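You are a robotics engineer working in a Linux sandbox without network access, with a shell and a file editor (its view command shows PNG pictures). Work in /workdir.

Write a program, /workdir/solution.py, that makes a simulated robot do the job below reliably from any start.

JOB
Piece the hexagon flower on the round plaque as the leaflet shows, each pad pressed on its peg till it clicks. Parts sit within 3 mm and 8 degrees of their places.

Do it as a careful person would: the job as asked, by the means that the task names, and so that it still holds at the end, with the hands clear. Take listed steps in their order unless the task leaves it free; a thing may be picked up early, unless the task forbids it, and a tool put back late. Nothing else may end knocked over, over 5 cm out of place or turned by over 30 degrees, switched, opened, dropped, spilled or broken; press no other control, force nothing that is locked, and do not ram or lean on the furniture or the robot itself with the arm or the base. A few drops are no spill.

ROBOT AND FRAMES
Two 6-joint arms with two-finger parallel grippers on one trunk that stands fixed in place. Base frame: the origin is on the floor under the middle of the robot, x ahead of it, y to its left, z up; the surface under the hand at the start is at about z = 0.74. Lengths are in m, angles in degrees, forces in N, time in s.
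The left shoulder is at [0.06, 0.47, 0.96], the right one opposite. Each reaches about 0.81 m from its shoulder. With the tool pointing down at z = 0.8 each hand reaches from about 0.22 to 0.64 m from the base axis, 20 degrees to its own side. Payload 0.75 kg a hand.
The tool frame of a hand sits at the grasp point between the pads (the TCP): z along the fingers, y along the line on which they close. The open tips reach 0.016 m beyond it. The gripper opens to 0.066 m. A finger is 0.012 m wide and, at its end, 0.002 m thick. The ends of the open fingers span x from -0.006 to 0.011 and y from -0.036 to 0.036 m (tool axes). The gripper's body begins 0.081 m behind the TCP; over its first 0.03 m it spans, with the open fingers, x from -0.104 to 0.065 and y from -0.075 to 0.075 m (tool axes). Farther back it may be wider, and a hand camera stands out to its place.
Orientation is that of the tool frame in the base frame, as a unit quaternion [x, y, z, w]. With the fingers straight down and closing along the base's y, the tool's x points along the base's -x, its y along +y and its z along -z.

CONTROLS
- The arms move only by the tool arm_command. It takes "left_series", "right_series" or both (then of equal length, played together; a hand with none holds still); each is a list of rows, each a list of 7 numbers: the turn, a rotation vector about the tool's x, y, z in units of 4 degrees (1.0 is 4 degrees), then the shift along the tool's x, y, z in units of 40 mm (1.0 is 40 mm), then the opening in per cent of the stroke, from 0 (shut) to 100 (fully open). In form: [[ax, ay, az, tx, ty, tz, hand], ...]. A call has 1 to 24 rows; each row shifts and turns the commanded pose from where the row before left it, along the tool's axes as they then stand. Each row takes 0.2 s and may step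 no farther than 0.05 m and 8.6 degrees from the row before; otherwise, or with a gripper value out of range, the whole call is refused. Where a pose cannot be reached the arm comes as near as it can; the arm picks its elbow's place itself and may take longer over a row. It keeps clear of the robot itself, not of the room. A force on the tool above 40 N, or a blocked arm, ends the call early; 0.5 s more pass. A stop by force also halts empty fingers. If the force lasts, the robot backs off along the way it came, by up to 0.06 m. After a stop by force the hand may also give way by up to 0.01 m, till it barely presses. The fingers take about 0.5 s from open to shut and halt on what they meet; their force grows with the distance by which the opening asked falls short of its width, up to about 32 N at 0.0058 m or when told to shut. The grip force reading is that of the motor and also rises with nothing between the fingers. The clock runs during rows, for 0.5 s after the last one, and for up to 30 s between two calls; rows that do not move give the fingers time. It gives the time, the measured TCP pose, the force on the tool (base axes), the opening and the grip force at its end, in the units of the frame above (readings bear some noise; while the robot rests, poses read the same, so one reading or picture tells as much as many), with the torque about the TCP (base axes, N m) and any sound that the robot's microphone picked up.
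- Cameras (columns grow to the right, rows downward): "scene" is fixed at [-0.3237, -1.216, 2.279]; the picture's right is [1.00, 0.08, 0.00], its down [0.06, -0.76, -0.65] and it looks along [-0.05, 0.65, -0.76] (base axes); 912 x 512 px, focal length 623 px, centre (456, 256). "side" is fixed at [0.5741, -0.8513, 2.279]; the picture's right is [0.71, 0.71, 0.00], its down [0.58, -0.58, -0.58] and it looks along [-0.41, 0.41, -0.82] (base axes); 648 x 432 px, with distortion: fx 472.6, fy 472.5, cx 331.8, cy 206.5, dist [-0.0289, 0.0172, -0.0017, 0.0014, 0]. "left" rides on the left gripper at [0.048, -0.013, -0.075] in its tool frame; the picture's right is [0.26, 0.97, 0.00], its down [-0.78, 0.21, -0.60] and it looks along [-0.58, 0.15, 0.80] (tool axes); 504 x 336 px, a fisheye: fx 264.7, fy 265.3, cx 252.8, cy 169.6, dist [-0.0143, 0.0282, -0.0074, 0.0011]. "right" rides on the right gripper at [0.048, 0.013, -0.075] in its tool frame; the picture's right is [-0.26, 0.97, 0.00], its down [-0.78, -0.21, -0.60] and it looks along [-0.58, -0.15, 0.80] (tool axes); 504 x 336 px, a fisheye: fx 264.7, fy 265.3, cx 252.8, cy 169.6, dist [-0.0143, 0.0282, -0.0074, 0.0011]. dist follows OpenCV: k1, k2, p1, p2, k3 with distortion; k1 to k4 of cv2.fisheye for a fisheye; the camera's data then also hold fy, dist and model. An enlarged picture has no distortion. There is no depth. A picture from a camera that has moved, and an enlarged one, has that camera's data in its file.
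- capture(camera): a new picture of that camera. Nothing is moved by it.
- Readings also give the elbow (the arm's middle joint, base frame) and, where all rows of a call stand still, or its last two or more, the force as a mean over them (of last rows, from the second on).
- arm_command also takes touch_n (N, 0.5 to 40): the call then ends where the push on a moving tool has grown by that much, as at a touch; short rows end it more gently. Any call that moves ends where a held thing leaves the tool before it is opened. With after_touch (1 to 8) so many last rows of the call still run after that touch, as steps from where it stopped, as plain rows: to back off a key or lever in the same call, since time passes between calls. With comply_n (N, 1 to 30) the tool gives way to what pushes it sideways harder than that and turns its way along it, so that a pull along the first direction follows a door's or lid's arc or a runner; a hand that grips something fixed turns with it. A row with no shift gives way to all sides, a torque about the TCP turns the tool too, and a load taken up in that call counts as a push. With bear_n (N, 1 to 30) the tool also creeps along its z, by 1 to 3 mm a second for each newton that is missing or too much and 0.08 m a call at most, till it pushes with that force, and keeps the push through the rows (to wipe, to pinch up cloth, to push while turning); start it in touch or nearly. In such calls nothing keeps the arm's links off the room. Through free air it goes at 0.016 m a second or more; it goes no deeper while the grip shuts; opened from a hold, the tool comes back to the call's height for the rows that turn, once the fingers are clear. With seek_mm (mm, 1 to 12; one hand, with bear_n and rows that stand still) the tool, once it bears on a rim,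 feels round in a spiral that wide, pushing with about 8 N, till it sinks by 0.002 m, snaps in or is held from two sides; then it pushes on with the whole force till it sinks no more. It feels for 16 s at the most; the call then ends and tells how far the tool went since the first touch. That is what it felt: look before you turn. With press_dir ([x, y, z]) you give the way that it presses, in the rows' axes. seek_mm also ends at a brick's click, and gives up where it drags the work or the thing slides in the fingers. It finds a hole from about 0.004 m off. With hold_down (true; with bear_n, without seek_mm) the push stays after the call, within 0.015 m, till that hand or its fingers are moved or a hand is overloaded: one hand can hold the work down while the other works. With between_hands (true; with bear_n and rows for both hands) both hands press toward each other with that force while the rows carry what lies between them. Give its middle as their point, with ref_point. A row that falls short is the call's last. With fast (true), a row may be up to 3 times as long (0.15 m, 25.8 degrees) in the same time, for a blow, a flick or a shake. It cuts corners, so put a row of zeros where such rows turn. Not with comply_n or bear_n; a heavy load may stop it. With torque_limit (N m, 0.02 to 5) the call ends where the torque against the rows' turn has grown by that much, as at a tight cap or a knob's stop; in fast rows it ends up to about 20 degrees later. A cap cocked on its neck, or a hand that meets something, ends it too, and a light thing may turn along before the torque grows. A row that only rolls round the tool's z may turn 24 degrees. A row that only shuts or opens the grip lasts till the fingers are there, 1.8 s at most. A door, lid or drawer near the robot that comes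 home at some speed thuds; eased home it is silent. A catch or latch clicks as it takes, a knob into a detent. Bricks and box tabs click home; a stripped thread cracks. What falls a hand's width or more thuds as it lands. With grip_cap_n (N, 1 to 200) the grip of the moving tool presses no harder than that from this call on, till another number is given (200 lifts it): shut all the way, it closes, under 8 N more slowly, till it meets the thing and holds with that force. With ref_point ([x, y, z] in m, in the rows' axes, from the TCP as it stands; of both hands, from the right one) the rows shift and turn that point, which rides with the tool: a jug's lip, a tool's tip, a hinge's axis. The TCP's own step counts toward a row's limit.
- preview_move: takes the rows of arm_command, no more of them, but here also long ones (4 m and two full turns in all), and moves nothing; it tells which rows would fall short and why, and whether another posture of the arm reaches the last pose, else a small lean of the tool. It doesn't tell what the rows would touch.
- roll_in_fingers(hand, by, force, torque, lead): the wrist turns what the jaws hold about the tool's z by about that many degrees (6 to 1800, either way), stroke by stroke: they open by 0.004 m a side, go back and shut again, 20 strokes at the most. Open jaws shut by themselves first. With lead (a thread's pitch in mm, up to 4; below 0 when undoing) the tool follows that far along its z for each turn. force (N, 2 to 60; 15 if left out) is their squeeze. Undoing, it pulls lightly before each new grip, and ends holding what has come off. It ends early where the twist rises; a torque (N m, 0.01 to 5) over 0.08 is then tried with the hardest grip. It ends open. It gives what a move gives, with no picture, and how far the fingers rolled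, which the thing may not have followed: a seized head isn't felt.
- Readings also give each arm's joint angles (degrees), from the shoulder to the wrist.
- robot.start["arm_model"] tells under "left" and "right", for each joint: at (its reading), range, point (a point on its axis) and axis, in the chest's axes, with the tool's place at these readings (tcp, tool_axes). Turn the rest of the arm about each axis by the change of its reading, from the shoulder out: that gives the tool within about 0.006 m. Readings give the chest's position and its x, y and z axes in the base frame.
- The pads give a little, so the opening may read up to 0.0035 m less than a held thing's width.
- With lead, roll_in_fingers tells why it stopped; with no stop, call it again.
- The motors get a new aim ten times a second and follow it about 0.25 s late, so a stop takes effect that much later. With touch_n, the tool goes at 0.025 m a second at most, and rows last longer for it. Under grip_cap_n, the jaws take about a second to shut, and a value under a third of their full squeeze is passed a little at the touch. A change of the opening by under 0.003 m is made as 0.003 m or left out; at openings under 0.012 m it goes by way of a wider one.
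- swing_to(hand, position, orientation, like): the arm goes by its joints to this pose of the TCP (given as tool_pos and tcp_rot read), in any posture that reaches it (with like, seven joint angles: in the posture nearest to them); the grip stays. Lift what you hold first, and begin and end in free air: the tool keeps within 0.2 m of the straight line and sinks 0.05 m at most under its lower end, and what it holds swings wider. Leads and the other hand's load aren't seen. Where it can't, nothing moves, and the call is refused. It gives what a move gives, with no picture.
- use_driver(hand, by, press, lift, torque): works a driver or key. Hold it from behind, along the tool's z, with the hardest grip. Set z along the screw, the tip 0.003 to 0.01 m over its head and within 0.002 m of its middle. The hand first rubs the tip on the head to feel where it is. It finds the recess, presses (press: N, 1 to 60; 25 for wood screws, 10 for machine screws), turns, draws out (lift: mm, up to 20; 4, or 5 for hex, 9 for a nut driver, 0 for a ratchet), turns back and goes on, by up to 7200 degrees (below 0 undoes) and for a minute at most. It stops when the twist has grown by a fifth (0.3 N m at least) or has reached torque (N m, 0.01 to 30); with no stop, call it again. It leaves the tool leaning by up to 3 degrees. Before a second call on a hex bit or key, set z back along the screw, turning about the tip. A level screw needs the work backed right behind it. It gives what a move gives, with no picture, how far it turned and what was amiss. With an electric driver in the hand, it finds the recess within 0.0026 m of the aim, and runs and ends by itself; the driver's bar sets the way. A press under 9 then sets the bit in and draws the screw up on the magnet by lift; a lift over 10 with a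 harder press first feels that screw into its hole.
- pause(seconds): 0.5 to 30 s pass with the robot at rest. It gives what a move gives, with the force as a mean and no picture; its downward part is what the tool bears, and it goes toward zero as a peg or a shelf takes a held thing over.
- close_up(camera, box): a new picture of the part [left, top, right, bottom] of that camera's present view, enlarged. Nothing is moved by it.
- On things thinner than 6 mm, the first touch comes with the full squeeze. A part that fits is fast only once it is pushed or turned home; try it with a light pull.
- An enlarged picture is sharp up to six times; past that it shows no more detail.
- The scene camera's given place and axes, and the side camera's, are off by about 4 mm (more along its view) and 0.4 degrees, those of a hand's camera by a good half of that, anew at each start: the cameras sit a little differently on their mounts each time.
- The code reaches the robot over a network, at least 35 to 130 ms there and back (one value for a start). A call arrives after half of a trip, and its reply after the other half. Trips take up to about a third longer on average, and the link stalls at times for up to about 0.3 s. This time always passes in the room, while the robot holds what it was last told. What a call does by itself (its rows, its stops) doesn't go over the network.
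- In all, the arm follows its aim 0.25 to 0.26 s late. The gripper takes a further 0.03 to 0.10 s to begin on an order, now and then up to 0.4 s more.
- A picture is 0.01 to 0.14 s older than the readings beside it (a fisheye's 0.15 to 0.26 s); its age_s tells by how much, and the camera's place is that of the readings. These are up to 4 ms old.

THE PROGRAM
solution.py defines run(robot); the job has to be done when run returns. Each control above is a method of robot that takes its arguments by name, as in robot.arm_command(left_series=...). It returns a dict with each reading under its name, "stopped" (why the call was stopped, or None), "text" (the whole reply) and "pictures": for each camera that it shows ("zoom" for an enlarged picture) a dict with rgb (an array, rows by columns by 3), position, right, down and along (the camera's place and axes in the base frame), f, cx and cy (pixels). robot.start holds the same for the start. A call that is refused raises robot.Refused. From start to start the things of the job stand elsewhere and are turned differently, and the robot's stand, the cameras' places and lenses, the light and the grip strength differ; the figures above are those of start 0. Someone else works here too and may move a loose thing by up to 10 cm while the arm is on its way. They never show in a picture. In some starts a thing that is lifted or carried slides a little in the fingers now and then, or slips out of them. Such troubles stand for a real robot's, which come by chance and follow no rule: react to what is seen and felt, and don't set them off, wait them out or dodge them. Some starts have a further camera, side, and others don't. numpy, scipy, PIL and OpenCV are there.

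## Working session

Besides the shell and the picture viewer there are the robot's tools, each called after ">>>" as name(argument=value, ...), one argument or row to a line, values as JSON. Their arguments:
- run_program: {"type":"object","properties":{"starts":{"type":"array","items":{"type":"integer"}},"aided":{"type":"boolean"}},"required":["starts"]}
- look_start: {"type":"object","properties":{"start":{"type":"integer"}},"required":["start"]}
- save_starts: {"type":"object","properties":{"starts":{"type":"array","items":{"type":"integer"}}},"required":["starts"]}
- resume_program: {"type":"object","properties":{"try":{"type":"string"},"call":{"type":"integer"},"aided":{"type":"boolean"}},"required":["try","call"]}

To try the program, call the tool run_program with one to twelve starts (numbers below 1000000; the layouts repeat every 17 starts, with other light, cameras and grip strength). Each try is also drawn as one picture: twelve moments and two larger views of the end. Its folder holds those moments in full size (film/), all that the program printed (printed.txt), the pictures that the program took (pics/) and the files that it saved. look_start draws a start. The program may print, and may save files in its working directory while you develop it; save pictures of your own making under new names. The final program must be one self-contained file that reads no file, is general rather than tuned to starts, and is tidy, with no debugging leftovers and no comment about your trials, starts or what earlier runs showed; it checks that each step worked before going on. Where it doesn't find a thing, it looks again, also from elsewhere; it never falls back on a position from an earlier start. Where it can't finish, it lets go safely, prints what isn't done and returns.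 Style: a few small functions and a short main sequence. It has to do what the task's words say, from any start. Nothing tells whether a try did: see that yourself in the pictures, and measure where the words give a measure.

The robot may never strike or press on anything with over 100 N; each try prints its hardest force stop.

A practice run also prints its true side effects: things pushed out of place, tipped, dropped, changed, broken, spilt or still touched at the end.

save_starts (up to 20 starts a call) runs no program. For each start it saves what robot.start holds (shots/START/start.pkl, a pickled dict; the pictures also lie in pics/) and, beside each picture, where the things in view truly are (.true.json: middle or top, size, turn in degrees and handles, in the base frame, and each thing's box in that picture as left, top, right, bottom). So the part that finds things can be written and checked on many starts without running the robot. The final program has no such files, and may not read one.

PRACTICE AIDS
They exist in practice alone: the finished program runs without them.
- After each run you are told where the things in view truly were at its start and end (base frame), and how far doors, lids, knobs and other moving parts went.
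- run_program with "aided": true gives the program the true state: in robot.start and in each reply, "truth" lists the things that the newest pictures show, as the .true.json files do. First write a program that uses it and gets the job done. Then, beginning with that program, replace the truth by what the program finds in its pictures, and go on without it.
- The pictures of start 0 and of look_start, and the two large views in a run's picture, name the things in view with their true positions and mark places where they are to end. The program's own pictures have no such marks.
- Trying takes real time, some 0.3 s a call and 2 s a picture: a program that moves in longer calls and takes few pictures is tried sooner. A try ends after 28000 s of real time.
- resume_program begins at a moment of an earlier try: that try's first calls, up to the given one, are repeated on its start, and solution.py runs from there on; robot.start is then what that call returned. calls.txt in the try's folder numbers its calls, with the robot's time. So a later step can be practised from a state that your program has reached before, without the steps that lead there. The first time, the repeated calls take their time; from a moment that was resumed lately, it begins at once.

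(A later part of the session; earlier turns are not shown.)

>>> run_program(
  starts=[1,13,4,10,11,16],
)

```text
start 1: the program ran to its end; ended at 1527 s after 1033 calls; force stops 0; side effects: none; picture: runs/011_start1/film.png
truly, at the start (base frame, m): round plaque middle [0.376, 0.159, 0.751], turned -92.0 degrees; hexagon pad middle [0.289, 0.359, 0.761], turned -88.0 degrees; hexagon pad middle [0.361, -0.076, 0.761], turned -92.0 degrees; hexagon pad middle [0.463, 0.526, 0.761], turned 146.0 degrees; hexagon pad middle [0.268, -0.043, 0.761], turned -106.0 degrees; hexagon pad middle [0.436, -0.152, 0.761], turned -92.0 degrees; hexagon pad middle [0.36, 0.51, 0.761], turned -88.0 degrees; hexagon pad middle [0.478, 0.434, 0.761], turned 94.0 degrees; hexagon pad middle [0.573, 0.383, 0.757], turned -3.0 degrees; hexagon pad middle [0.286, 0.433, 0.761], turned -88.0 degrees; hexagon pad middle [0.528, -0.24, 0.761], turned -69.0 degrees; hexagon pad middle [0.255, 0.537, 0.761], turned -9.0 degrees; hexagon pad middle [0.434, -0.226, 0.761], turned -92.0 degrees; hexagon pad middle [0.26, -0.195, 0.761], turned -49.0 degrees; hexagon pad middle [0.51, -0.104, 0.761], turned -7.0 degrees; hexagon pad middle [0.443, 0.365, 0.761], turned -88.0 degrees
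truly, at the end (base frame, m): round plaque middle [0.37, 0.155, 0.751], turned -93.0 degrees; hexagon pad middle [0.37, 0.155, 0.769], turned -93.0 degrees; hexagon pad middle [0.41, 0.129, 0.769], turned -94.0 degrees; hexagon pad middle [0.372, 0.203, 0.769], turned 147.0 degrees; hexagon pad middle [0.412, 0.177, 0.769], turned -93.0 degrees; hexagon pad middle [0.367, 0.107, 0.769], turned -33.0 degrees; hexagon pad middle [0.329, 0.182, 0.769], turned 147.0 degrees; hexagon pad middle [0.327, 0.134, 0.769], turned 27.0 degrees; hexagon pad middle [0.573, 0.383, 0.757], turned -3.0 degrees; hexagon pad middle [0.286, 0.433, 0.761], turned -88.0 degrees; hexagon pad middle [0.407, 0.081, 0.769], turned -34.0 degrees; hexagon pad middle [0.255, 0.537, 0.761], turned -9.0 degrees; hexagon pad middle [0.415, 0.225, 0.769], turned -32.0 degrees; hexagon pad middle [0.261, -0.194, 0.761], turned -49.0 degrees; hexagon pad middle [0.324, 0.086, 0.769], turned 27.0 degrees; hexagon pad middle [0.443, 0.365, 0.761], turned -88.0 degrees
no white pad can be brought to its peg
no white pad can be brought to its peg
no white pad can be brought to its peg
no white pad can be brought to its peg
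no white pad can be brought to its peg
no white pad can be brought to its peg
no white pad can be brought to its peg
no white pad can be brought to its peg
Not done, still to be pressed on: white, green, green, green, green, green, green
{'press': 14, 'fail': 2, 'stops': 0, 'relays': 3, 'sup': 113} pics 195 real 2180

start 13: the program ran to its end; ended at 731 s after 362 calls; force stops 0; side effects: none; picture: runs/011_start13/film.png
truly, at the start (base frame, m): round plaque middle [0.485, 0.021, 0.751], turned -90.0 degrees; hexagon pad middle [0.308, 0.251, 0.761], turned 98.0 degrees; hexagon pad middle [0.409, -0.178, 0.761], turned -89.0 degrees; hexagon pad middle [0.476, 0.41, 0.761], turned -87.0 degrees; hexagon pad middle [0.314, -0.168, 0.761], turned 122.0 degrees; hexagon pad middle [0.523, -0.251, 0.761], turned 144.0 degrees; hexagon pad middle [0.399, 0.405, 0.761], turned -87.0 degrees; hexagon pad middle [0.48, 0.336, 0.761], turned -87.0 degrees; hexagon pad middle [0.667, 0.252, 0.753], turned -158.0 degrees; hexagon pad middle [0.326, 0.327, 0.761], turned -87.0 degrees; hexagon pad middle [0.411, -0.357, 0.761], turned -52.0 degrees; hexagon pad middle [0.322, 0.401, 0.761], turned -87.0 degrees; hexagon pad middle [0.489, -0.324, 0.761], turned -89.0 degrees; hexagon pad middle [0.334, -0.254, 0.761], turned -89.0 degrees; hexagon pad middle [0.521, -0.175, 0.761], turned -1.0 degrees; hexagon pad middle [0.513, 0.261, 0.761], turned 123.0 degrees
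truly, at the end (base frame, m): round plaque middle [0.485, 0.021, 0.751], turned -90.0 degrees; hexagon pad middle [0.308, 0.251, 0.761], turned 98.0 degrees; hexagon pad middle [0.409, -0.178, 0.761], turned -89.0 degrees; hexagon pad middle [0.476, 0.41, 0.761], turned -87.0 degrees; hexagon pad middle [0.314, -0.168, 0.761], turned 122.0 degrees; hexagon pad middle [0.523, -0.251, 0.761], turned 144.0 degrees; hexagon pad middle [0.399, 0.405, 0.761], turned -87.0 degrees; hexagon pad middle [0.48, 0.336, 0.761], turned -87.0 degrees; hexagon pad middle [0.667, 0.252, 0.753], turned -158.0 degrees; hexagon pad middle [0.326, 0.327, 0.761], turned -87.0 degrees; hexagon pad middle [0.411, -0.357, 0.761], turned -52.0 degrees; hexagon pad middle [0.322, 0.401, 0.761], turned -87.0 degrees; hexagon pad middle [0.489, -0.324, 0.761], turned -89.0 degrees; hexagon pad middle [0.334, -0.254, 0.761], turned -89.0 degrees; hexagon pad middle [0.521, -0.175, 0.761], turned -1.0 degrees; hexagon pad middle [0.513, 0.261, 0.761], turned 123.0 degrees
the plaque was not found
the plaque was not found
the plaque was not found
the plaque was not found
the plaque was not found
the plaque was not found
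the plaque was not found
the plaque was not found
Not done, still to be pressed on: yellow, red, red, red, red, red, red, white, white, white, white, white, white, green, green, green, green, green, green
{'press': 0, 'fail': 0, 'stops': 0, 'relays': 0, 'sup': 0} pics 108 real 1084

start 4: the program ran to its end; ended at 1580 s after 1059 calls; force stops 0; side effects: none; picture: runs/011_start4/film.png
truly, at the start (base frame, m): round plaque middle [0.426, 0.03, 0.751], turned 85.0 degrees; hexagon pad middle [0.331, 0.265, 0.761], turned -95.0 degrees; hexagon pad middle [0.411, -0.176, 0.761], turned -90.0 degrees; hexagon pad middle [0.522, 0.4, 0.761], turned 140.0 degrees; hexagon pad middle [0.318, -0.17, 0.761], turned 127.0 degrees; hexagon pad middle [0.563, -0.263, 0.761], turned 149.0 degrees; hexagon pad middle [0.42, 0.406, 0.761], turned -95.0 degrees; hexagon pad middle [0.491, 0.327, 0.761], turned -95.0 degrees; hexagon pad middle [0.611, 0.277, 0.758], turned -116.0 degrees; hexagon pad middle [0.337, 0.339, 0.761], turned -95.0 degrees; hexagon pad middle [0.411, -0.324, 0.761], turned -90.0 degrees; hexagon pad middle [0.335, 0.438, 0.761], turned 116.0 degrees; hexagon pad middle [0.506, -0.358, 0.761], turned -119.0 degrees; hexagon pad middle [0.313, -0.257, 0.761], turned 17.0 degrees; hexagon pad middle [0.548, -0.177, 0.761], turned 69.0 degrees; hexagon pad middle [0.509, 0.241, 0.761], turned -53.0 degrees
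truly, at the end (base frame, m): round plaque middle [0.419, 0.031, 0.751], turned 85.0 degrees; hexagon pad middle [0.419, 0.031, 0.769], turned -95.0 degrees; hexagon pad middle [0.458, 0.003, 0.769], turned -97.0 degrees; hexagon pad middle [0.463, 0.051, 0.769], turned 85.0 degrees; hexagon pad middle [0.376, 0.011, 0.769], turned 145.0 degrees; hexagon pad middle [0.415, -0.017, 0.769], turned 144.0 degrees; hexagon pad middle [0.38, 0.058, 0.769], turned 145.0 degrees; hexagon pad middle [0.424, 0.078, 0.769], turned -96.0 degrees; hexagon pad middle [0.611, 0.277, 0.758], turned -116.0 degrees; hexagon pad middle [0.337, 0.339, 0.761], turned -95.0 degrees; hexagon pad middle [0.337, 0.038, 0.769], turned -36.0 degrees; hexagon pad middle [0.335, 0.438, 0.761], turned 116.0 degrees; hexagon pad middle [0.454, -0.045, 0.769], turned -97.0 degrees; hexagon pad middle [0.313, -0.257, 0.761], turned 17.0 degrees; hexagon pad middle [0.385, 0.106, 0.769], turned 84.0 degrees; hexagon pad middle [0.509, 0.241, 0.761], turned -53.0 degrees
a red pad is not where it was
no white pad can be brought to its peg
no white pad can be brought to its peg
no white pad can be brought to its peg
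no white pad can be brought to its peg
no white pad can be brought to its peg
no white pad can be brought to its peg
no white pad can be brought to its peg
no white pad can be brought to its peg
Not done, still to be pressed on: white, green, green, green, green, green, green
{'press': 18, 'fail': 6, 'stops': 0, 'relays': 0, 'sup': 106} pics 211 real 2302

start 10: the program ran to its end; ended at 1359 s after 1013 calls; force stops 0; side effects: none; picture: runs/011_start10/film.png
truly, at the start (base frame, m): round plaque middle [0.488, 0.042, 0.751], turned -3.0 degrees; hexagon pad middle [0.329, 0.262, 0.761], turned -92.0 degrees; hexagon pad middle [0.408, -0.18, 0.761], turned -89.0 degrees; hexagon pad middle [0.52, 0.406, 0.761], turned -115.0 degrees; hexagon pad middle [0.307, -0.152, 0.761], turned 85.0 degrees; hexagon pad middle [0.558, -0.253, 0.761], turned -154.0 degrees; hexagon pad middle [0.412, 0.407, 0.761], turned -92.0 degrees; hexagon pad middle [0.486, 0.33, 0.761], turned -92.0 degrees; hexagon pad middle [0.56, 0.253, 0.761], turned -92.0 degrees; hexagon pad middle [0.332, 0.336, 0.761], turned -92.0 degrees; hexagon pad middle [0.411, -0.328, 0.761], turned -89.0 degrees; hexagon pad middle [0.335, 0.41, 0.761], turned -92.0 degrees; hexagon pad middle [0.488, -0.326, 0.761], turned -89.0 degrees; hexagon pad middle [0.333, -0.256, 0.761], turned -89.0 degrees; hexagon pad middle [0.504, -0.173, 0.761], turned -114.0 degrees; hexagon pad middle [0.483, 0.256, 0.761], turned -92.0 degrees
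truly, at the end (base frame, m): round plaque middle [0.472, 0.029, 0.751], turned -2.0 degrees; hexagon pad middle [0.472, 0.029, 0.769], turned -63.0 degrees; hexagon pad middle [0.447, -0.012, 0.769], turned -62.0 degrees; hexagon pad middle [0.498, 0.07, 0.769], turned -122.0 degrees; hexagon pad middle [0.52, 0.027, 0.769], turned 119.0 degrees; hexagon pad middle [0.495, -0.013, 0.769], turned -122.0 degrees; hexagon pad middle [0.424, 0.031, 0.769], turned 178.0 degrees; hexagon pad middle [0.45, 0.071, 0.769], turned -62.0 degrees; hexagon pad middle [0.546, 0.068, 0.769], turned -122.0 degrees; hexagon pad middle [0.376, 0.032, 0.769], turned 177.0 degrees; hexagon pad middle [0.402, 0.073, 0.769], turned -122.0 degrees; hexagon pad middle [0.427, 0.114, 0.769], turned -62.0 degrees; hexagon pad middle [0.47, -0.054, 0.769], turned -123.0 degrees; hexagon pad middle [0.422, -0.052, 0.769], turned 178.0 degrees; hexagon pad middle [0.543, -0.015, 0.769], turned -122.0 degrees; hexagon pad middle [0.568, 0.026, 0.769], turned -2.0 degrees
the plaque was not found
the plaque was not found
All pads are clicked home.
{'press': 25, 'fail': 6, 'stops': 0, 'relays': 0, 'sup': 111} pics 147 real 1879

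start 11: the program ran to its end; ended at 1610 s after 1083 calls; force stops 1, the hardest at 48 N; side effects: none; picture: runs/011_start11/film.png
truly, at the start (base frame, m): round plaque middle [0.465, 0.054, 0.751], turned -172.0 degrees; hexagon pad middle [0.334, 0.256, 0.761], turned -90.0 degrees; hexagon pad middle [0.418, -0.177, 0.761], turned -87.0 degrees; hexagon pad middle [0.495, 0.427, 0.761], turned -65.0 degrees; hexagon pad middle [0.327, -0.223, 0.761], turned -52.0 degrees; hexagon pad middle [0.499, -0.247, 0.761], turned -87.0 degrees; hexagon pad middle [0.411, 0.404, 0.761], turned -90.0 degrees; hexagon pad middle [0.522, 0.323, 0.761], turned -87.0 degrees; hexagon pad middle [0.611, 0.3, 0.758], turned -51.0 degrees; hexagon pad middle [0.334, 0.33, 0.761], turned -90.0 degrees; hexagon pad middle [0.426, -0.325, 0.761], turned -87.0 degrees; hexagon pad middle [0.334, 0.404, 0.761], turned -90.0 degrees; hexagon pad middle [0.596, -0.317, 0.761], turned -131.0 degrees; hexagon pad middle [0.499, -0.327, 0.761], turned -24.0 degrees; hexagon pad middle [0.542, -0.172, 0.761], turned -28.0 degrees; hexagon pad middle [0.488, 0.256, 0.761], turned -90.0 degrees
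truly, at the end (base frame, m): round plaque middle [0.462, 0.051, 0.751], turned -171.0 degrees; hexagon pad middle [0.462, 0.051, 0.769], turned -111.0 degrees; hexagon pad middle [0.493, 0.014, 0.769], turned -111.0 degrees; hexagon pad middle [0.479, 0.096, 0.769], turned -50.0 degrees; hexagon pad middle [0.445, 0.006, 0.769], turned -110.0 degrees; hexagon pad middle [0.415, 0.043, 0.769], turned -50.0 degrees; hexagon pad middle [0.432, 0.088, 0.769], turned -51.0 degrees; hexagon pad middle [0.509, 0.059, 0.769], turned -110.0 degrees; hexagon pad middle [0.611, 0.3, 0.758], turned -51.0 degrees; hexagon pad middle [0.334, 0.33, 0.761], turned -90.0 degrees; hexagon pad middle [0.398, -0.002, 0.769], turned -170.0 degrees; hexagon pad middle [0.334, 0.404, 0.761], turned -90.0 degrees; hexagon pad middle [0.54, 0.022, 0.769], turned -171.0 degrees; hexagon pad middle [0.5, -0.333, 0.761], turned -24.0 degrees; hexagon pad middle [0.384, 0.08, 0.769], turned 9.0 degrees; hexagon pad middle [0.488, 0.256, 0.761], turned -90.0 degrees
the plaque is not where it was
a white pad is not where it was
the right arm was stopped on its way
no white pad can be brought to its peg
no white pad can be brought to its peg
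no white pad can be brought to its peg
no white pad can be brought to its peg
no white pad can be brought to its peg
no white pad can be brought to its peg
no white pad can be brought to its peg
no white pad can be brought to its peg
Not done, still to be pressed on: white, green, green, green, green, green, green
{'press': 15, 'fail': 3, 'stops': 1, 'relays': 0, 'sup': 118} pics 221 real 2305

start 16: the program ran to its end; ended at 1754 s after 1092 calls; force stops 0; side effects: none; picture: runs/011_start16/film.png
truly, at the start (base frame, m): round plaque middle [0.455, 0.029, 0.751], turned -92.0 degrees; hexagon pad middle [0.337, 0.258, 0.761], turned -92.0 degrees; hexagon pad middle [0.431, -0.179, 0.761], turned -94.0 degrees; hexagon pad middle [0.542, 0.417, 0.761], turned 80.0 degrees; hexagon pad middle [0.33, -0.179, 0.761], turned 2.0 degrees; hexagon pad middle [0.581, -0.278, 0.761], turned 104.0 degrees; hexagon pad middle [0.42, 0.402, 0.761], turned -92.0 degrees; hexagon pad middle [0.525, 0.323, 0.761], turned 79.0 degrees; hexagon pad middle [0.612, 0.277, 0.759], turned -66.0 degrees; hexagon pad middle [0.34, 0.332, 0.761], turned -92.0 degrees; hexagon pad middle [0.42, -0.327, 0.761], turned -94.0 degrees; hexagon pad middle [0.343, 0.406, 0.761], turned -92.0 degrees; hexagon pad middle [0.509, -0.352, 0.761], turned -131.0 degrees; hexagon pad middle [0.349, -0.247, 0.761], turned -94.0 degrees; hexagon pad middle [0.508, -0.185, 0.761], turned -94.0 degrees; hexagon pad middle [0.5, 0.224, 0.761], turned -12.0 degrees
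truly, at the end (base frame, m): round plaque middle [0.454, 0.03, 0.751], turned -92.0 degrees; hexagon pad middle [0.454, 0.03, 0.769], turned -91.0 degrees; hexagon pad middle [0.452, -0.018, 0.769], turned -93.0 degrees; hexagon pad middle [0.497, 0.052, 0.769], turned 28.0 degrees; hexagon pad middle [0.412, 0.008, 0.769], turned 29.0 degrees; hexagon pad middle [0.495, 0.004, 0.769], turned 148.0 degrees; hexagon pad middle [0.456, 0.078, 0.769], turned -91.0 degrees; hexagon pad middle [0.413, 0.055, 0.769], turned -32.0 degrees; hexagon pad middle [0.612, 0.277, 0.759], turned -66.0 degrees; hexagon pad middle [0.34, 0.332, 0.761], turned -92.0 degrees; hexagon pad middle [0.415, 0.103, 0.769], turned -153.0 degrees; hexagon pad middle [0.343, 0.406, 0.761], turned -92.0 degrees; hexagon pad middle [0.493, -0.043, 0.769], turned -92.0 degrees; hexagon pad middle [0.349, -0.247, 0.761], turned -94.0 degrees; hexagon pad middle [0.371, 0.033, 0.769], turned -34.0 degrees; hexagon pad middle [0.5, 0.224, 0.761], turned -12.0 degrees
the plaque was not found
the plaque was not found
a white pad is not where it was
the plaque was not found
the plaque was not found
no white pad can be brought to its peg
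no white pad can be brought to its peg
no white pad can be brought to its peg
no white pad can be brought to its peg
no white pad can be brought to its peg
no white pad can be brought to its peg
no white pad can be brought to its peg
Not done, still to be pressed on: white, green, green, green, green, green, green
{'press': 13, 'fail': 1, 'stops': 0, 'relays': 0, 'sup': 69} pics 239 real 2436
```

```bash
cd /workdir; ls; wc -l src/*.py
```

```text
__pycache__
dev
mk.sh
pics
runs
shots
solution.py
src
start0
v
   84 src/1_base.py
  207 src/2_see.py
  155 src/3_plaque.py
  211 src/4_arm.py
  318 src/5_job.py
  975 total
```

```bash
cd /workdir; cat src/1_base.py src/2_see.py
```

```text
"""Pieces the hexagon flower on the plaque.

The hand cameras find the pads by their printed dots and the plaque by its rim, its pegs and the pads already on it.
Each pad is taken by its knob, lined up with its peg by sight and pressed down until it clicks.
Poses are 4 x 4 matrices in the base frame; lengths are in m, angles in degrees, forces in N.
"""
from collections import namedtuple
from itertools import product

import cv2
import numpy as np
from numpy.linalg import inv, norm
from scipy import ndimage
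from scipy.optimize import least_squares, linear_sum_assignment
from scipy.spatial.transform import Rotation, Slerp

# A pad's frame lies in the middle of its top face, with two corners on x. Its dots stand in staggered rows.
PAD_TOP = 0.760
PAD_WIDTH, PAD_HEIGHT = 0.046, 0.012
CORNERS = np.array([(np.cos(a), np.sin(a), 0) for a in np.arange(6) * np.pi / 3]) / np.cos(np.pi / 6)
KNOB_RADIUS, KNOB_HEIGHT = 0.0082, 0.014
DOT_PITCH = 0.00624
GRID = np.array([(i + j / 2, j, 0) for i in range(-4, 5) for j in range(-4, 5) if abs(i + j) <= 4])
RING = np.maximum(abs(GRID[:, 1]), abs(GRID[:, 0]) + abs(GRID[:, 1]) / 2)
DOTS = DOT_PITCH * GRID[(RING == 2) | (RING == 3)]
NO_DOTS = DOT_PITCH * GRID[(RING < 2) | (RING > 3)]

# The plaque's frame lies on top of its middle peg. SITES and COLOURS are in the leaflet's order.
PEG_TOP = 0.762
PLAQUE_RADIUS, CHAMFER, PEG_HEIGHT = 0.13, 0.0027, 0.006
SPOKES = np.array([(np.cos(a), np.sin(a), 0) for a in np.arange(72) * np.pi / 36])
SITES = 0.048 * np.array(sorted(GRID[RING <= 2] * [1, 3 ** 0.5 / 2, 0], key=lambda site: round(norm(site), 2)))
COLOURS = ['yellow'] + 6 * ['red'] + 6 * ['white'] + 6 * ['green']
SEATED = 0.007  # how far the top of a pad that is clicked home lies over its peg's top

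Pad = namedtuple('Pad', 'pose colour score')


# ---------------------------------------------------------------- poses

def pose(turn=(0, 0, 0), place=(0, 0, 0)):
    T = np.eye(4)
    T[:3, :3] = Rotation.from_rotvec(turn, degrees=True).as_matrix()
    T[:3, 3] = place
    return T


def carry(T, points):
    return np.asarray(points, float) @ T[:3, :3].T + T[:3, 3]


def raised(T, height):
    return pose(place=(0, 0, height)) @ T


def gap(A, B):
    """The shift and the turn (radians) that lead from A to B, in base axes."""
    return np.r_[B[:3, 3] - A[:3, 3], Rotation.from_matrix(B[:3, :3] @ A[:3, :3].T).as_rotvec()]


def apart(A, B):
    return norm(A[:2, 3] - B[:2, 3])


def lean(T):
    return np.degrees(np.arccos(min(1, abs(T[2, 2]))))


def heading(T):
    return np.degrees(np.arctan2(T[1, 0], T[0, 0]))


def fit_pose(T, misfit, hold):
    """The pose near T that makes most of the values of misfit(pose) small; hold is the cost of a mm or degree."""
    def moved(v):
        return T @ pose(v[:3], v[3:] / 1000)
    return moved(least_squares(lambda v: np.r_[misfit(moved(v)), hold * v], np.zeros(6), loss='cauchy', f_scale=0.5).x)


def seat(site, sixths=0):
    """The pose, on the plaque, of a pad that is clicked home at this site."""
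    return pose((0, 0, 30 + 60 * sixths), SITES[site] + [0, 0, SEATED])


# ---------------------------------------------------------------- pictures

class View:
    """A picture from a hand's fisheye camera, with that camera's pose."""

    def __init__(self, picture, camera):
        self.lens, self.camera = picture, camera
        self.rgb = picture['rgb'].astype(np.float32)
        self.hue = np.log(self.rgb + 10) - np.log(self.rgb + 10).mean(-1, keepdims=True)

    def pixels(self, T, points):
        lens, X = self.lens, carry(inv(self.camera) @ T, points)
        radius = np.hypot(X[..., 0], X[..., 1]) + 1e-12
        angle = np.arctan2(radius, X[..., 2])
        scale = angle * np.polyval([*lens['dist'][::-1], 1], angle ** 2) / radius
        return X[..., :2] * scale[..., None] * [lens['f'], lens['fy']] + [lens['cx'], lens['cy']]

    def inside(self, uv):
        return (uv > 3).all(-1) & (uv < np.array(self.rgb.shape[1::-1]) - 4).all(-1)

    def beside(self, A, B):
        """How far the line of sight to A passes from B."""
        a, b = A[:3, 3] - self.camera[:3, 3], B[:3, 3] - self.camera[:3, 3]
        return norm(np.cross(a, b)) / norm(a)

    def patch(self, T, half, step):
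        """The x-y plane of T as seen from straight above, and which of it the picture covers."""
        y, x = np.mgrid[-half:half + 1, -half:half + 1] * step
        uv = self.pixels(T, np.stack([x, y, 0 * x], -1)).astype(np.float32)
        rgb = cv2.remap(self.rgb, uv, None, cv2.INTER_CUBIC, borderMode=cv2.BORDER_REPLICATE)
        return rgb.clip(0, 255), self.inside(uv)

    def misses(self, T, points, uv):
        return (self.pixels(T, points) - uv).ravel()

    def hits(self, T, points, uv):
        """Which of the points the pose T puts on their pixels uv."""
        allowed = 0.15 + 0.0003 * self.lens['f'] / norm(carry(T, points) - self.camera[:3, 3], axis=1)
        return norm(self.pixels(T, points) - uv, axis=1) < allowed

    def colour(self, T, points):
        uv = self.pixels(T, points)
        uv = uv[self.inside(uv)].round().astype(int)
        if not len(uv):
            return None
        r, g, b = np.median(self.rgb[uv[:, 1], uv[:, 0]], axis=0) + 1
        if r > 1.7 * g and g < 1.9 * b:
            return 'red'
        if g > 1.15 * r and g > 1.3 * b:
            return 'green'
        return 'yellow' if g > 2 * b else 'white'


def blur(image, sigma):
    return cv2.GaussianBlur(image, (0, 0), sigma)


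def shade(rgb):
    return np.log(rgb + 20).mean(-1)


def peak(scores):
    """The top of a square score map, from its middle; None if it lies on the border or on a ridge."""
    j, i = np.unravel_index(scores.argmax(), scores.shape)
    if not 0 < min(i, j) <= max(i, j) < len(scores) - 1:
        return None
    c = scores[j - 1:j + 2, i - 1:i + 2]
    xx, yy, xy = c[1] @ [1, -2, 1], c[:, 1] @ [1, -2, 1], (c[0, 0] + c[2, 2] - c[0, 2] - c[2, 0]) / 4
    if xx * yy - xy ** 2 <= 0.1 * (xx + yy) ** 2:
        return None
    shift = np.linalg.solve([[xx, xy], [xy, yy]], [c[1, 0] - c[1, 2], c[0, 1] - c[2, 1]]) / 2
    return [i, j] + shift.clip(-1, 1) - len(scores) // 2


# ---------------------------------------------------------------- seeing pads

def spottiness(rgb, step, colour):
    """How much each pixel stands out as a dot: dark on white pads, pale on the others."""
    level = -np.log(rgb[..., 0] + 20) if colour == 'white' else np.log(rgb[..., 2] + 20)
    return blur(level, 0.0008 / step) - blur(level, 0.002 / step)


def find_dots(view, T, colour, points, reach):
    """Those of the points on a pad that have a dot within reach, with the dots' pixels and strengths."""
    step, half = 0.0004, 82
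    rgb, seen = view.patch(T, half, step)
    spots, light = spottiness(rgb, step, colour), blur(rgb.max(-1), 1) * seen
    k, found = round(reach / step), []
    for point in points:
        i, j = np.round(point[:2] / step).astype(int) + half
        window = spots[j - k:j + k + 1, i - k:i + k + 1]
        top = peak(window)
        if top is not None and window.max() > 0.008:
            x, y = top + [i, j]
            around = light[round(y) - 5:round(y) + 6, round(x) - 5:round(x) + 6]
            if around.min() > 0.62 * np.median(around):
                found.append([*point, (x - half) * step, (y - half) * step, 0, window.max()])
    found = np.reshape(found, (-1, 7))
    return found[:, :3], view.pixels(T, found[:, 3:6]), found[:, 6]


def open_dots(view, T):
    """The dots that the knob does not hide from the camera."""
    eye = carry(inv(T), view.camera[:3, 3])
    top = eye[:2] * -KNOB_HEIGHT / max(eye[2] - KNOB_HEIGHT, 0.01)
    up = np.clip(DOTS[:, :2] @ top / (top @ top + 1e-12), 0, 1)
    return DOTS[norm(DOTS[:, :2] - np.outer(up, top), axis=1) > KNOB_RADIUS * (1 + 0.15 * up) + 0.0017]


def clear_dots(view, T, colour, reach):
    points, uv, strength = find_dots(view, T, colour, open_dots(view, T), reach)
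    alike = abs(np.log(strength / np.median(strength))) < 0.9 if len(points) else []
    return points[alike], uv[alike], strength[alike]


def outline_contrast(view, T, uv):
    """How much more of the pad's own hue (that beside the pixels uv) lies just inside its outline than outside."""
    layers = np.zeros(view.rgb.shape[:2], np.uint8)
    for layer, grown in enumerate((0.0025, 0, -0.0025), 1):
        corners = np.r_[CORNERS * (PAD_WIDTH / 2 + grown) + [0, 0, grown - 0.0015],
                        CORNERS * (PAD_WIDTH / 2 + grown) - [0, 0, grown + PAD_HEIGHT]]
        hull = cv2.convexHull(np.round(8 * view.pixels(T, corners)).astype(np.int32))
        cv2.fillConvexPoly(layers, hull, layer, shift=3)
    own = np.median(view.hue[tuple(uv.round().astype(int).T[::-1])], axis=0)
    outer, inner = (np.exp(-(norm(view.hue[layers == layer] - own, axis=1) / (0.06 + 0.4 * norm(own))) ** 2)
                    for layer in (1, 2))
    return (inner.sum() / (len(inner) + 1)) - (outer.sum() / (len(outer) + 1))


def refine_pad(view, T, colour, least):
    """Fits a pad to its dots. A fitting outline counts for the fit; dots where the pad has none count against it."""
    for reach in (0.0028, 0.002, 0.0016):
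        points, uv, strength = clear_dots(view, T, colour, reach)
        if len(points) < least:
            return None
        T = fit_pose(T, lambda T: view.misses(T, points, uv), 0.02)
    good = view.hits(T, points, uv)
    between = points[good] - np.sign(points[good]) * [DOT_PITCH / 2, 0, 0]
    if good.sum() < least or view.colour(T, between) != colour:
        return None
    full, stray = np.percentile(strength[good], 60), find_dots(view, T, colour, NO_DOTS, 0.0012)[2]
    dots = (strength[good] / full).clip(0, 1).sum() - ((stray / full).clip(0, 1) ** 2).sum()
    between = view.pixels(T, between)
    return Pad(T, colour, dots + 20 * outline_contrast(view, T, between[view.inside(between)]))


def dot_stencil(angle):
    stencil, line = np.zeros((49, 49), np.float32), np.arange(-24, 25)
    for shift, weight in ((0, 1), (DOT_PITCH / 2, -0.5), (-DOT_PITCH / 2, -0.5)):
        for x, y, _ in 1000 * carry(pose((0, 0, angle)), DOTS + [shift, 0, 0]):
            stencil += weight * np.outer((1 - abs(line - y)).clip(0), (1 - abs(line - x)).clip(0))
    return stencil.ravel() / len(DOTS)


ANGLES = np.arange(-90, 90, 5)
STENCILS = np.array([dot_stencil(angle) for angle in ANGLES]).T
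LEANS = [(13 * np.cos(a), 13 * np.sin(a), 0) for a in np.arange(6) * np.pi / 3]


def match_dots(view, T, colour, slack, count, turn=90):
    """The likeliest poses of a pad in the plane of T, within slack (mm) and turn of it, each after its score."""
    rgb, seen = view.patch(T, 24 + slack, 0.001)
    spots = spottiness(rgb, 0.001, colour) * seen
    usual = np.median(abs(spots[slack + 4:-slack - 4, slack + 4:-slack - 4]))
    spots = np.tanh(spots / (1.5 * usual + 0.004)).astype(np.float32)
    windows = np.lib.stride_tricks.sliding_window_view(spots, (49, 49)).reshape(2 * slack + 1, -1, 49 * 49)
    scores = windows @ STENCILS * (abs(ANGLES) <= turn)
    tops = np.argwhere((scores == ndimage.maximum_filter(scores, 5, mode='nearest')) & (scores > 0.3))
    return [(scores[j, i, a], T @ pose((0, 0, ANGLES[a]), ((i - slack) / 1000, (j - slack) / 1000, 0)))
            for j, i, a in sorted(tops, key=lambda top: -scores[tuple(top)])[:count]]


def best_pad(view, guesses, colour, least):
    fits = [refine_pad(view, T, colour, least) for _, T in guesses]
    return max(filter(None, fits), key=lambda pad: pad.score, default=None)


def fit_pad(view, T, colour):
    """The pad near T, which may lean or lie somewhat higher or lower."""
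    pad = best_pad(view, match_dots(view, T, colour, 12, 2), colour, 12)
    if not pad or pad.score < 26:
        ray = (T[:3, 3] - view.camera[:3, 3]) / (view.camera[2, 3] - T[2, 3])
        planes = [T @ pose(turn) for turn in LEANS] + [pose(place=ray * down) @ T for down in (-0.012, 0.012)]
        guesses = sorted((g for plane in planes for g in match_dots(view, plane, colour, 12, 1)), key=lambda g: -g[0])
        guesses = [g for g in guesses[:3] if g[0] > 0.6] + ([(0, pad.pose)] if pad else [])
        pad = best_pad(view, guesses, colour, 12)
    return pad and best_pad(view, [(0, pad.pose)] + match_dots(view, pad.pose, colour, 8, 3), colour, 12)


def find_pads(view, middle, reach):
    """All the pads that the picture shows within reach of the pose middle."""
    half, plane = int(1000 * reach), pose(place=middle[:3, 3])
    rgb, seen = view.patch(plane, half, 0.001)
    level = blur(shade(rgb), 1.0)
    xx, yy, xy = (cv2.Sobel(level, -1, *order, ksize=3) for order in ((2, 0), (0, 2), (1, 1)))
    blobs = np.sqrt(np.maximum(0, xx * yy - xy ** 2 - 0.1 * (xx + yy) ** 2))
    dotted = blur(np.tanh(blobs / 0.05) * seen * (rgb.max(-1) > 50), 11)
    pads = []
    for j, i in np.argwhere((dotted == ndimage.maximum_filter(dotted, 35)) & (dotted > 0.08)):
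        T = plane @ pose(place=((i - half) / 1000, (j - half) / 1000, 0))
        colour = view.colour(T, 0.6 * DOTS)
        pad = colour and fit_pad(view, T, colour)
        if pad and pad.score > 13 and all(apart(pad.pose, other.pose) > 0.03 for other in pads):
            pads.append(pad)
    return pads
```

```bash
cd /workdir; cat src/3_plaque.py
```

```text
# ---------------------------------------------------------------- seeing the plaque

def peg_stencil(normal, eye, step):
    """The edges of a peg's chamfered top that lie across this normal, as seen from the point eye."""
    stencil, along = np.zeros((97, 97), np.uint8), np.array([-normal[1], normal[0]])
    for side, (half, depth) in product((1, -1), ((0.0052, 0), (0.007, 0.0018))):
        ends = half * (side * normal + np.outer([-0.5, 0.5], along))
        ends = (ends * eye[2] + eye[:2] * depth) / (eye[2] + depth)
        cv2.line(stencil, *np.round(16 * (ends / step + 48)).astype(int).tolist(), 255, 1, cv2.LINE_AA, 4)
    return stencil.astype(np.float32) / int(stencil.sum())


def find_peg(view, T, reach):
    """The pixel of the top of a bare peg within reach of T, or None."""
    if not view.inside(view.pixels(T, 0.009 * CORNERS)).all():
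        return None
    step, k = 0.00025, int(reach / 0.00025)
    rgb = view.patch(T, 48 + k, step)[0]
    level, eye = blur(np.log(rgb + 20), 1.2), carry(inv(T), view.camera[:3, 3])
    slope = np.stack([cv2.Sobel(level, -1, 1, 0), cv2.Sobel(level, -1, 0, 1)], -1)
    scores = 1
    for x, y, _ in CORNERS[:3] / norm(CORNERS[0]):
        edges = np.sqrt((norm(slope @ [x, y], axis=2) - norm(slope @ [-y, x], axis=2)).clip(0)).astype(np.float32)
        scores *= np.cbrt(cv2.matchTemplate(edges, peg_stencil(np.array([x, y]), eye, step), cv2.TM_CCORR).clip(1e-6))
    top = peak(scores)
    if top is None:
        return None
    i, j = np.round(top).astype(int) + k + 48
    r, g, b = np.median(rgb[j - 14:j + 15, i - 14:i + 15], axis=(0, 1))
    around = rgb[j - 40:j + 41, i - 40:i + 41]
    wooden = r > g > b and r > 1.3 * b and g > 1.1 * np.percentile(around[..., 1], 30)
    if wooden and np.percentile(around[..., 0], 3) > 0.3 * r:
        return view.pixels(T, [*top * step, 0])


def find_rim(view, T, reach):
    """Points that lie in line of sight with the plaque's outline, where brown ends within reach of the rim of T."""
    radii = PLAQUE_RADIUS + np.arange(-reach - 0.005, reach + 0.003, 0.0005)
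    spokes = radii[:, None] * SPOKES[:, None] - [0, 0, PEG_HEIGHT]
    uv = view.pixels(T, spokes).astype(np.float32)
    rgb = cv2.remap(view.rgb, uv, None, cv2.INTER_LINEAR) + 10
    brown, clear = np.log(rgb[..., 0] / rgb[..., 1]), view.inside(uv) & (rgb.max(-1) > 70)
    slope = -ndimage.gaussian_filter1d(brown, 2, order=1)
    drop = np.roll(brown, 6, axis=1) - np.roll(brown, -6, axis=1)
    edges = (slope == ndimage.maximum_filter1d(slope, 13)) & (drop > 0.2) & (drop < 0.55) & (np.roll(brown, 6, axis=1) > 0.15)
    return carry(T, spokes[edges & ndimage.minimum_filter1d(clear, 13, mode='constant')])


def off_rim(view, T, rim):
    """How many mm the lines of sight through these points pass outside the chamfered rim of a plaque at T."""
    eye = carry(inv(T), view.camera[:3, 3]) + [0, 0, PEG_HEIGHT]
    rays = carry(inv(T), rim) + [0, 0, PEG_HEIGHT] - eye
    top, low = (norm((eye - rays * (eye[2] + depth) / rays[:, 2:])[:, :2], axis=1) for depth in (0, CHAMFER))
    return 1000 * (np.minimum(top + CHAMFER, low) - PLAQUE_RADIUS)


def by_rim(view, T):
    for reach in (0.02, 0.01, 0.004):
        rim = find_rim(view, T, reach)
        if len(rim) > 9:
            T = fit_pose(T, lambda T: off_rim(view, T, rim) * 0.002 / reach, np.repeat([0.1, 0.03], 3))
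    return T


def refine_plaque(view, T, bare, filled, reach):
    """Fits the plaque to its rim, the bare sites' pegs and the filled sites' dots. Gives the support and the pose."""
    marks = [(SITES[site], find_peg(view, T @ pose(place=SITES[site]), reach), 5) for site in bare]
    marks = [mark for mark in marks if mark[1] is not None]
    for site, sixths in filled.items():
        S = seat(site, sixths)
        if view.inside(view.pixels(T @ S, DOTS)).sum() > 3:
            points, uv, _ = clear_dots(view, T @ S, COLOURS[site], min(reach, 0.0028))
            marks += [(point, pixel, 1) for point, pixel in zip(carry(S, points), uv) if len(points) > 2]
    if len(marks) < 2:
        return 0, T
    points, uv, weights = map(np.array, zip(*marks))
    rim = find_rim(view, T, 0.004)
    T = fit_pose(T, lambda T: np.r_[view.misses(T, points, uv), 0.4 * off_rim(view, T, rim)], 0.05)
    return weights[view.hits(T, points, uv)].sum() + 0.5 * (abs(off_rim(view, T, rim)) < 1).sum(), T


def settle_plaque(view, guesses, filled):
    """The best supported pose of the plaque that any of the guesses leads to, with its support."""
    bare = [site for site in range(len(SITES)) if site not in filled]
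    best = max((refine_plaque(view, T, bare, filled, 0.003) for T in guesses), key=lambda fit: fit[0], default=(0, None))
    for reach in (0.0025, 0.0018):
        best = refine_plaque(view, best[1], bare, filled, reach) if best[0] else best
    return best


def by_pegs(view, T, filled):
    return refine_plaque(view, T, [site for site in range(len(SITES)) if site not in filled], {}, 0.01)[1]


def by_dots(view, T, filled):
    """The poses of the plaque that the clearest of its seated pads suggest, if it lies near T."""
    matches = [(score, P, site) for site, sixths in filled.items()
               if view.inside(view.pixels(T @ seat(site), DOTS)).sum() > 12
               for score, P in match_dots(view, T @ seat(site, sixths), COLOURS[site], 18, 1, turn=10)]
    for _, P, site in sorted(matches, key=lambda match: -match[0])[:4]:
        pad = fit_pad(view, P, COLOURS[site])
        yield (pad.pose if pad else P) @ inv(seat(site, filled[site]))


def by_pads(pads, T, filled):
    """The poses near T at which the plaque would have one of these pads at a filled site."""
    poses = [pad.pose @ inv(seat(site, sixths + flip)) for pad in pads for flip in (0, 3)
             for site, sixths in filled.items() if COLOURS[site] == pad.colour]
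    return [P for P in poses if apart(P, T) < 0.025]


def rim_contrast(view, T, shifts):
    """For each shift of the plaque from T, how well the picture bears out its brown rim (0 to 1)."""
    brown, seen = [], True
    for radius, depth in ((PLAQUE_RADIUS - 0.005, PEG_HEIGHT), (PLAQUE_RADIUS + 0.01, 2 * PEG_HEIGHT)):
        uv = view.pixels(T, np.array(shifts)[:, None] + radius * SPOKES - [0, 0, depth])
        at = tuple(np.moveaxis(np.where(view.inside(uv)[..., None], uv, 0).round().astype(int), -1, 0)[::-1])
        brown.append(view.hue[at] @ [1, -1, 0])
        seen = seen & view.inside(uv) & (view.rgb[at].max(-1) > 65)
    return (np.tanh((brown[0] - brown[1]) / 0.15) * seen).sum(1) / seen.sum(1).clip(18)


def find_plaque(view, middle, pads, filled):
    """Searches the whole picture, which shows these pads, for the plaque. Gives the support and the pose."""
    plane = pose(place=(*middle[:2, 3], PEG_TOP))
    shifts = 0.005 * np.mgrid[-50:51, -50:51, :1].reshape(3, -1).T
    contrast = rim_contrast(view, plane, shifts)
    if contrast.max() < 0.5:
        return 0, None
    centre = by_rim(view, plane @ pose(place=shifts[contrast > contrast.max() - 0.03].mean(0)))
    if filled:
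        guesses = by_pads(pads, centre, filled)
    else:
        guesses = [by_pegs(view, centre @ pose((0, 0, angle)), filled) for angle in range(0, 60, 10)]
    return settle_plaque(view, guesses, filled)


def in_step(view, T, filled):
    """Whether the rim and the seated pads' colours suit the pose T better than any that is whole pegs away."""
    colours = [sum(view.colour(T @ pose(place=shift) @ seat(site), DOTS + [DOT_PITCH / 2, 0, 0]) == COLOURS[site]
                   for site in filled if COLOURS[site] != 'white') for shift in SITES]
    return np.argmax(rim_contrast(view, T, SITES) + 0.15 * np.array(colours)) == 0


def locate_plaque(view, T, filled):
    """The plaque's pose if it lies within two centimetres or so of T, else None."""
    R = by_rim(view, T)
    guesses = [T, by_pegs(view, R, filled), *by_dots(view, R, filled)]
    support, T = settle_plaque(view, guesses + [R @ pose((0, 0, angle)) for angle in (0, -3, 3, -6, 6)], filled)
    if support < 50:
        guesses = by_pads(find_pads(view, R, PLAQUE_RADIUS), R, filled)
        support, T = settle_plaque(view, [T] + [P for P in guesses if abs(heading(inv(R) @ P)) < 15], filled)
    return T if support >= 35 and in_step(view, T, filled) else None
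```

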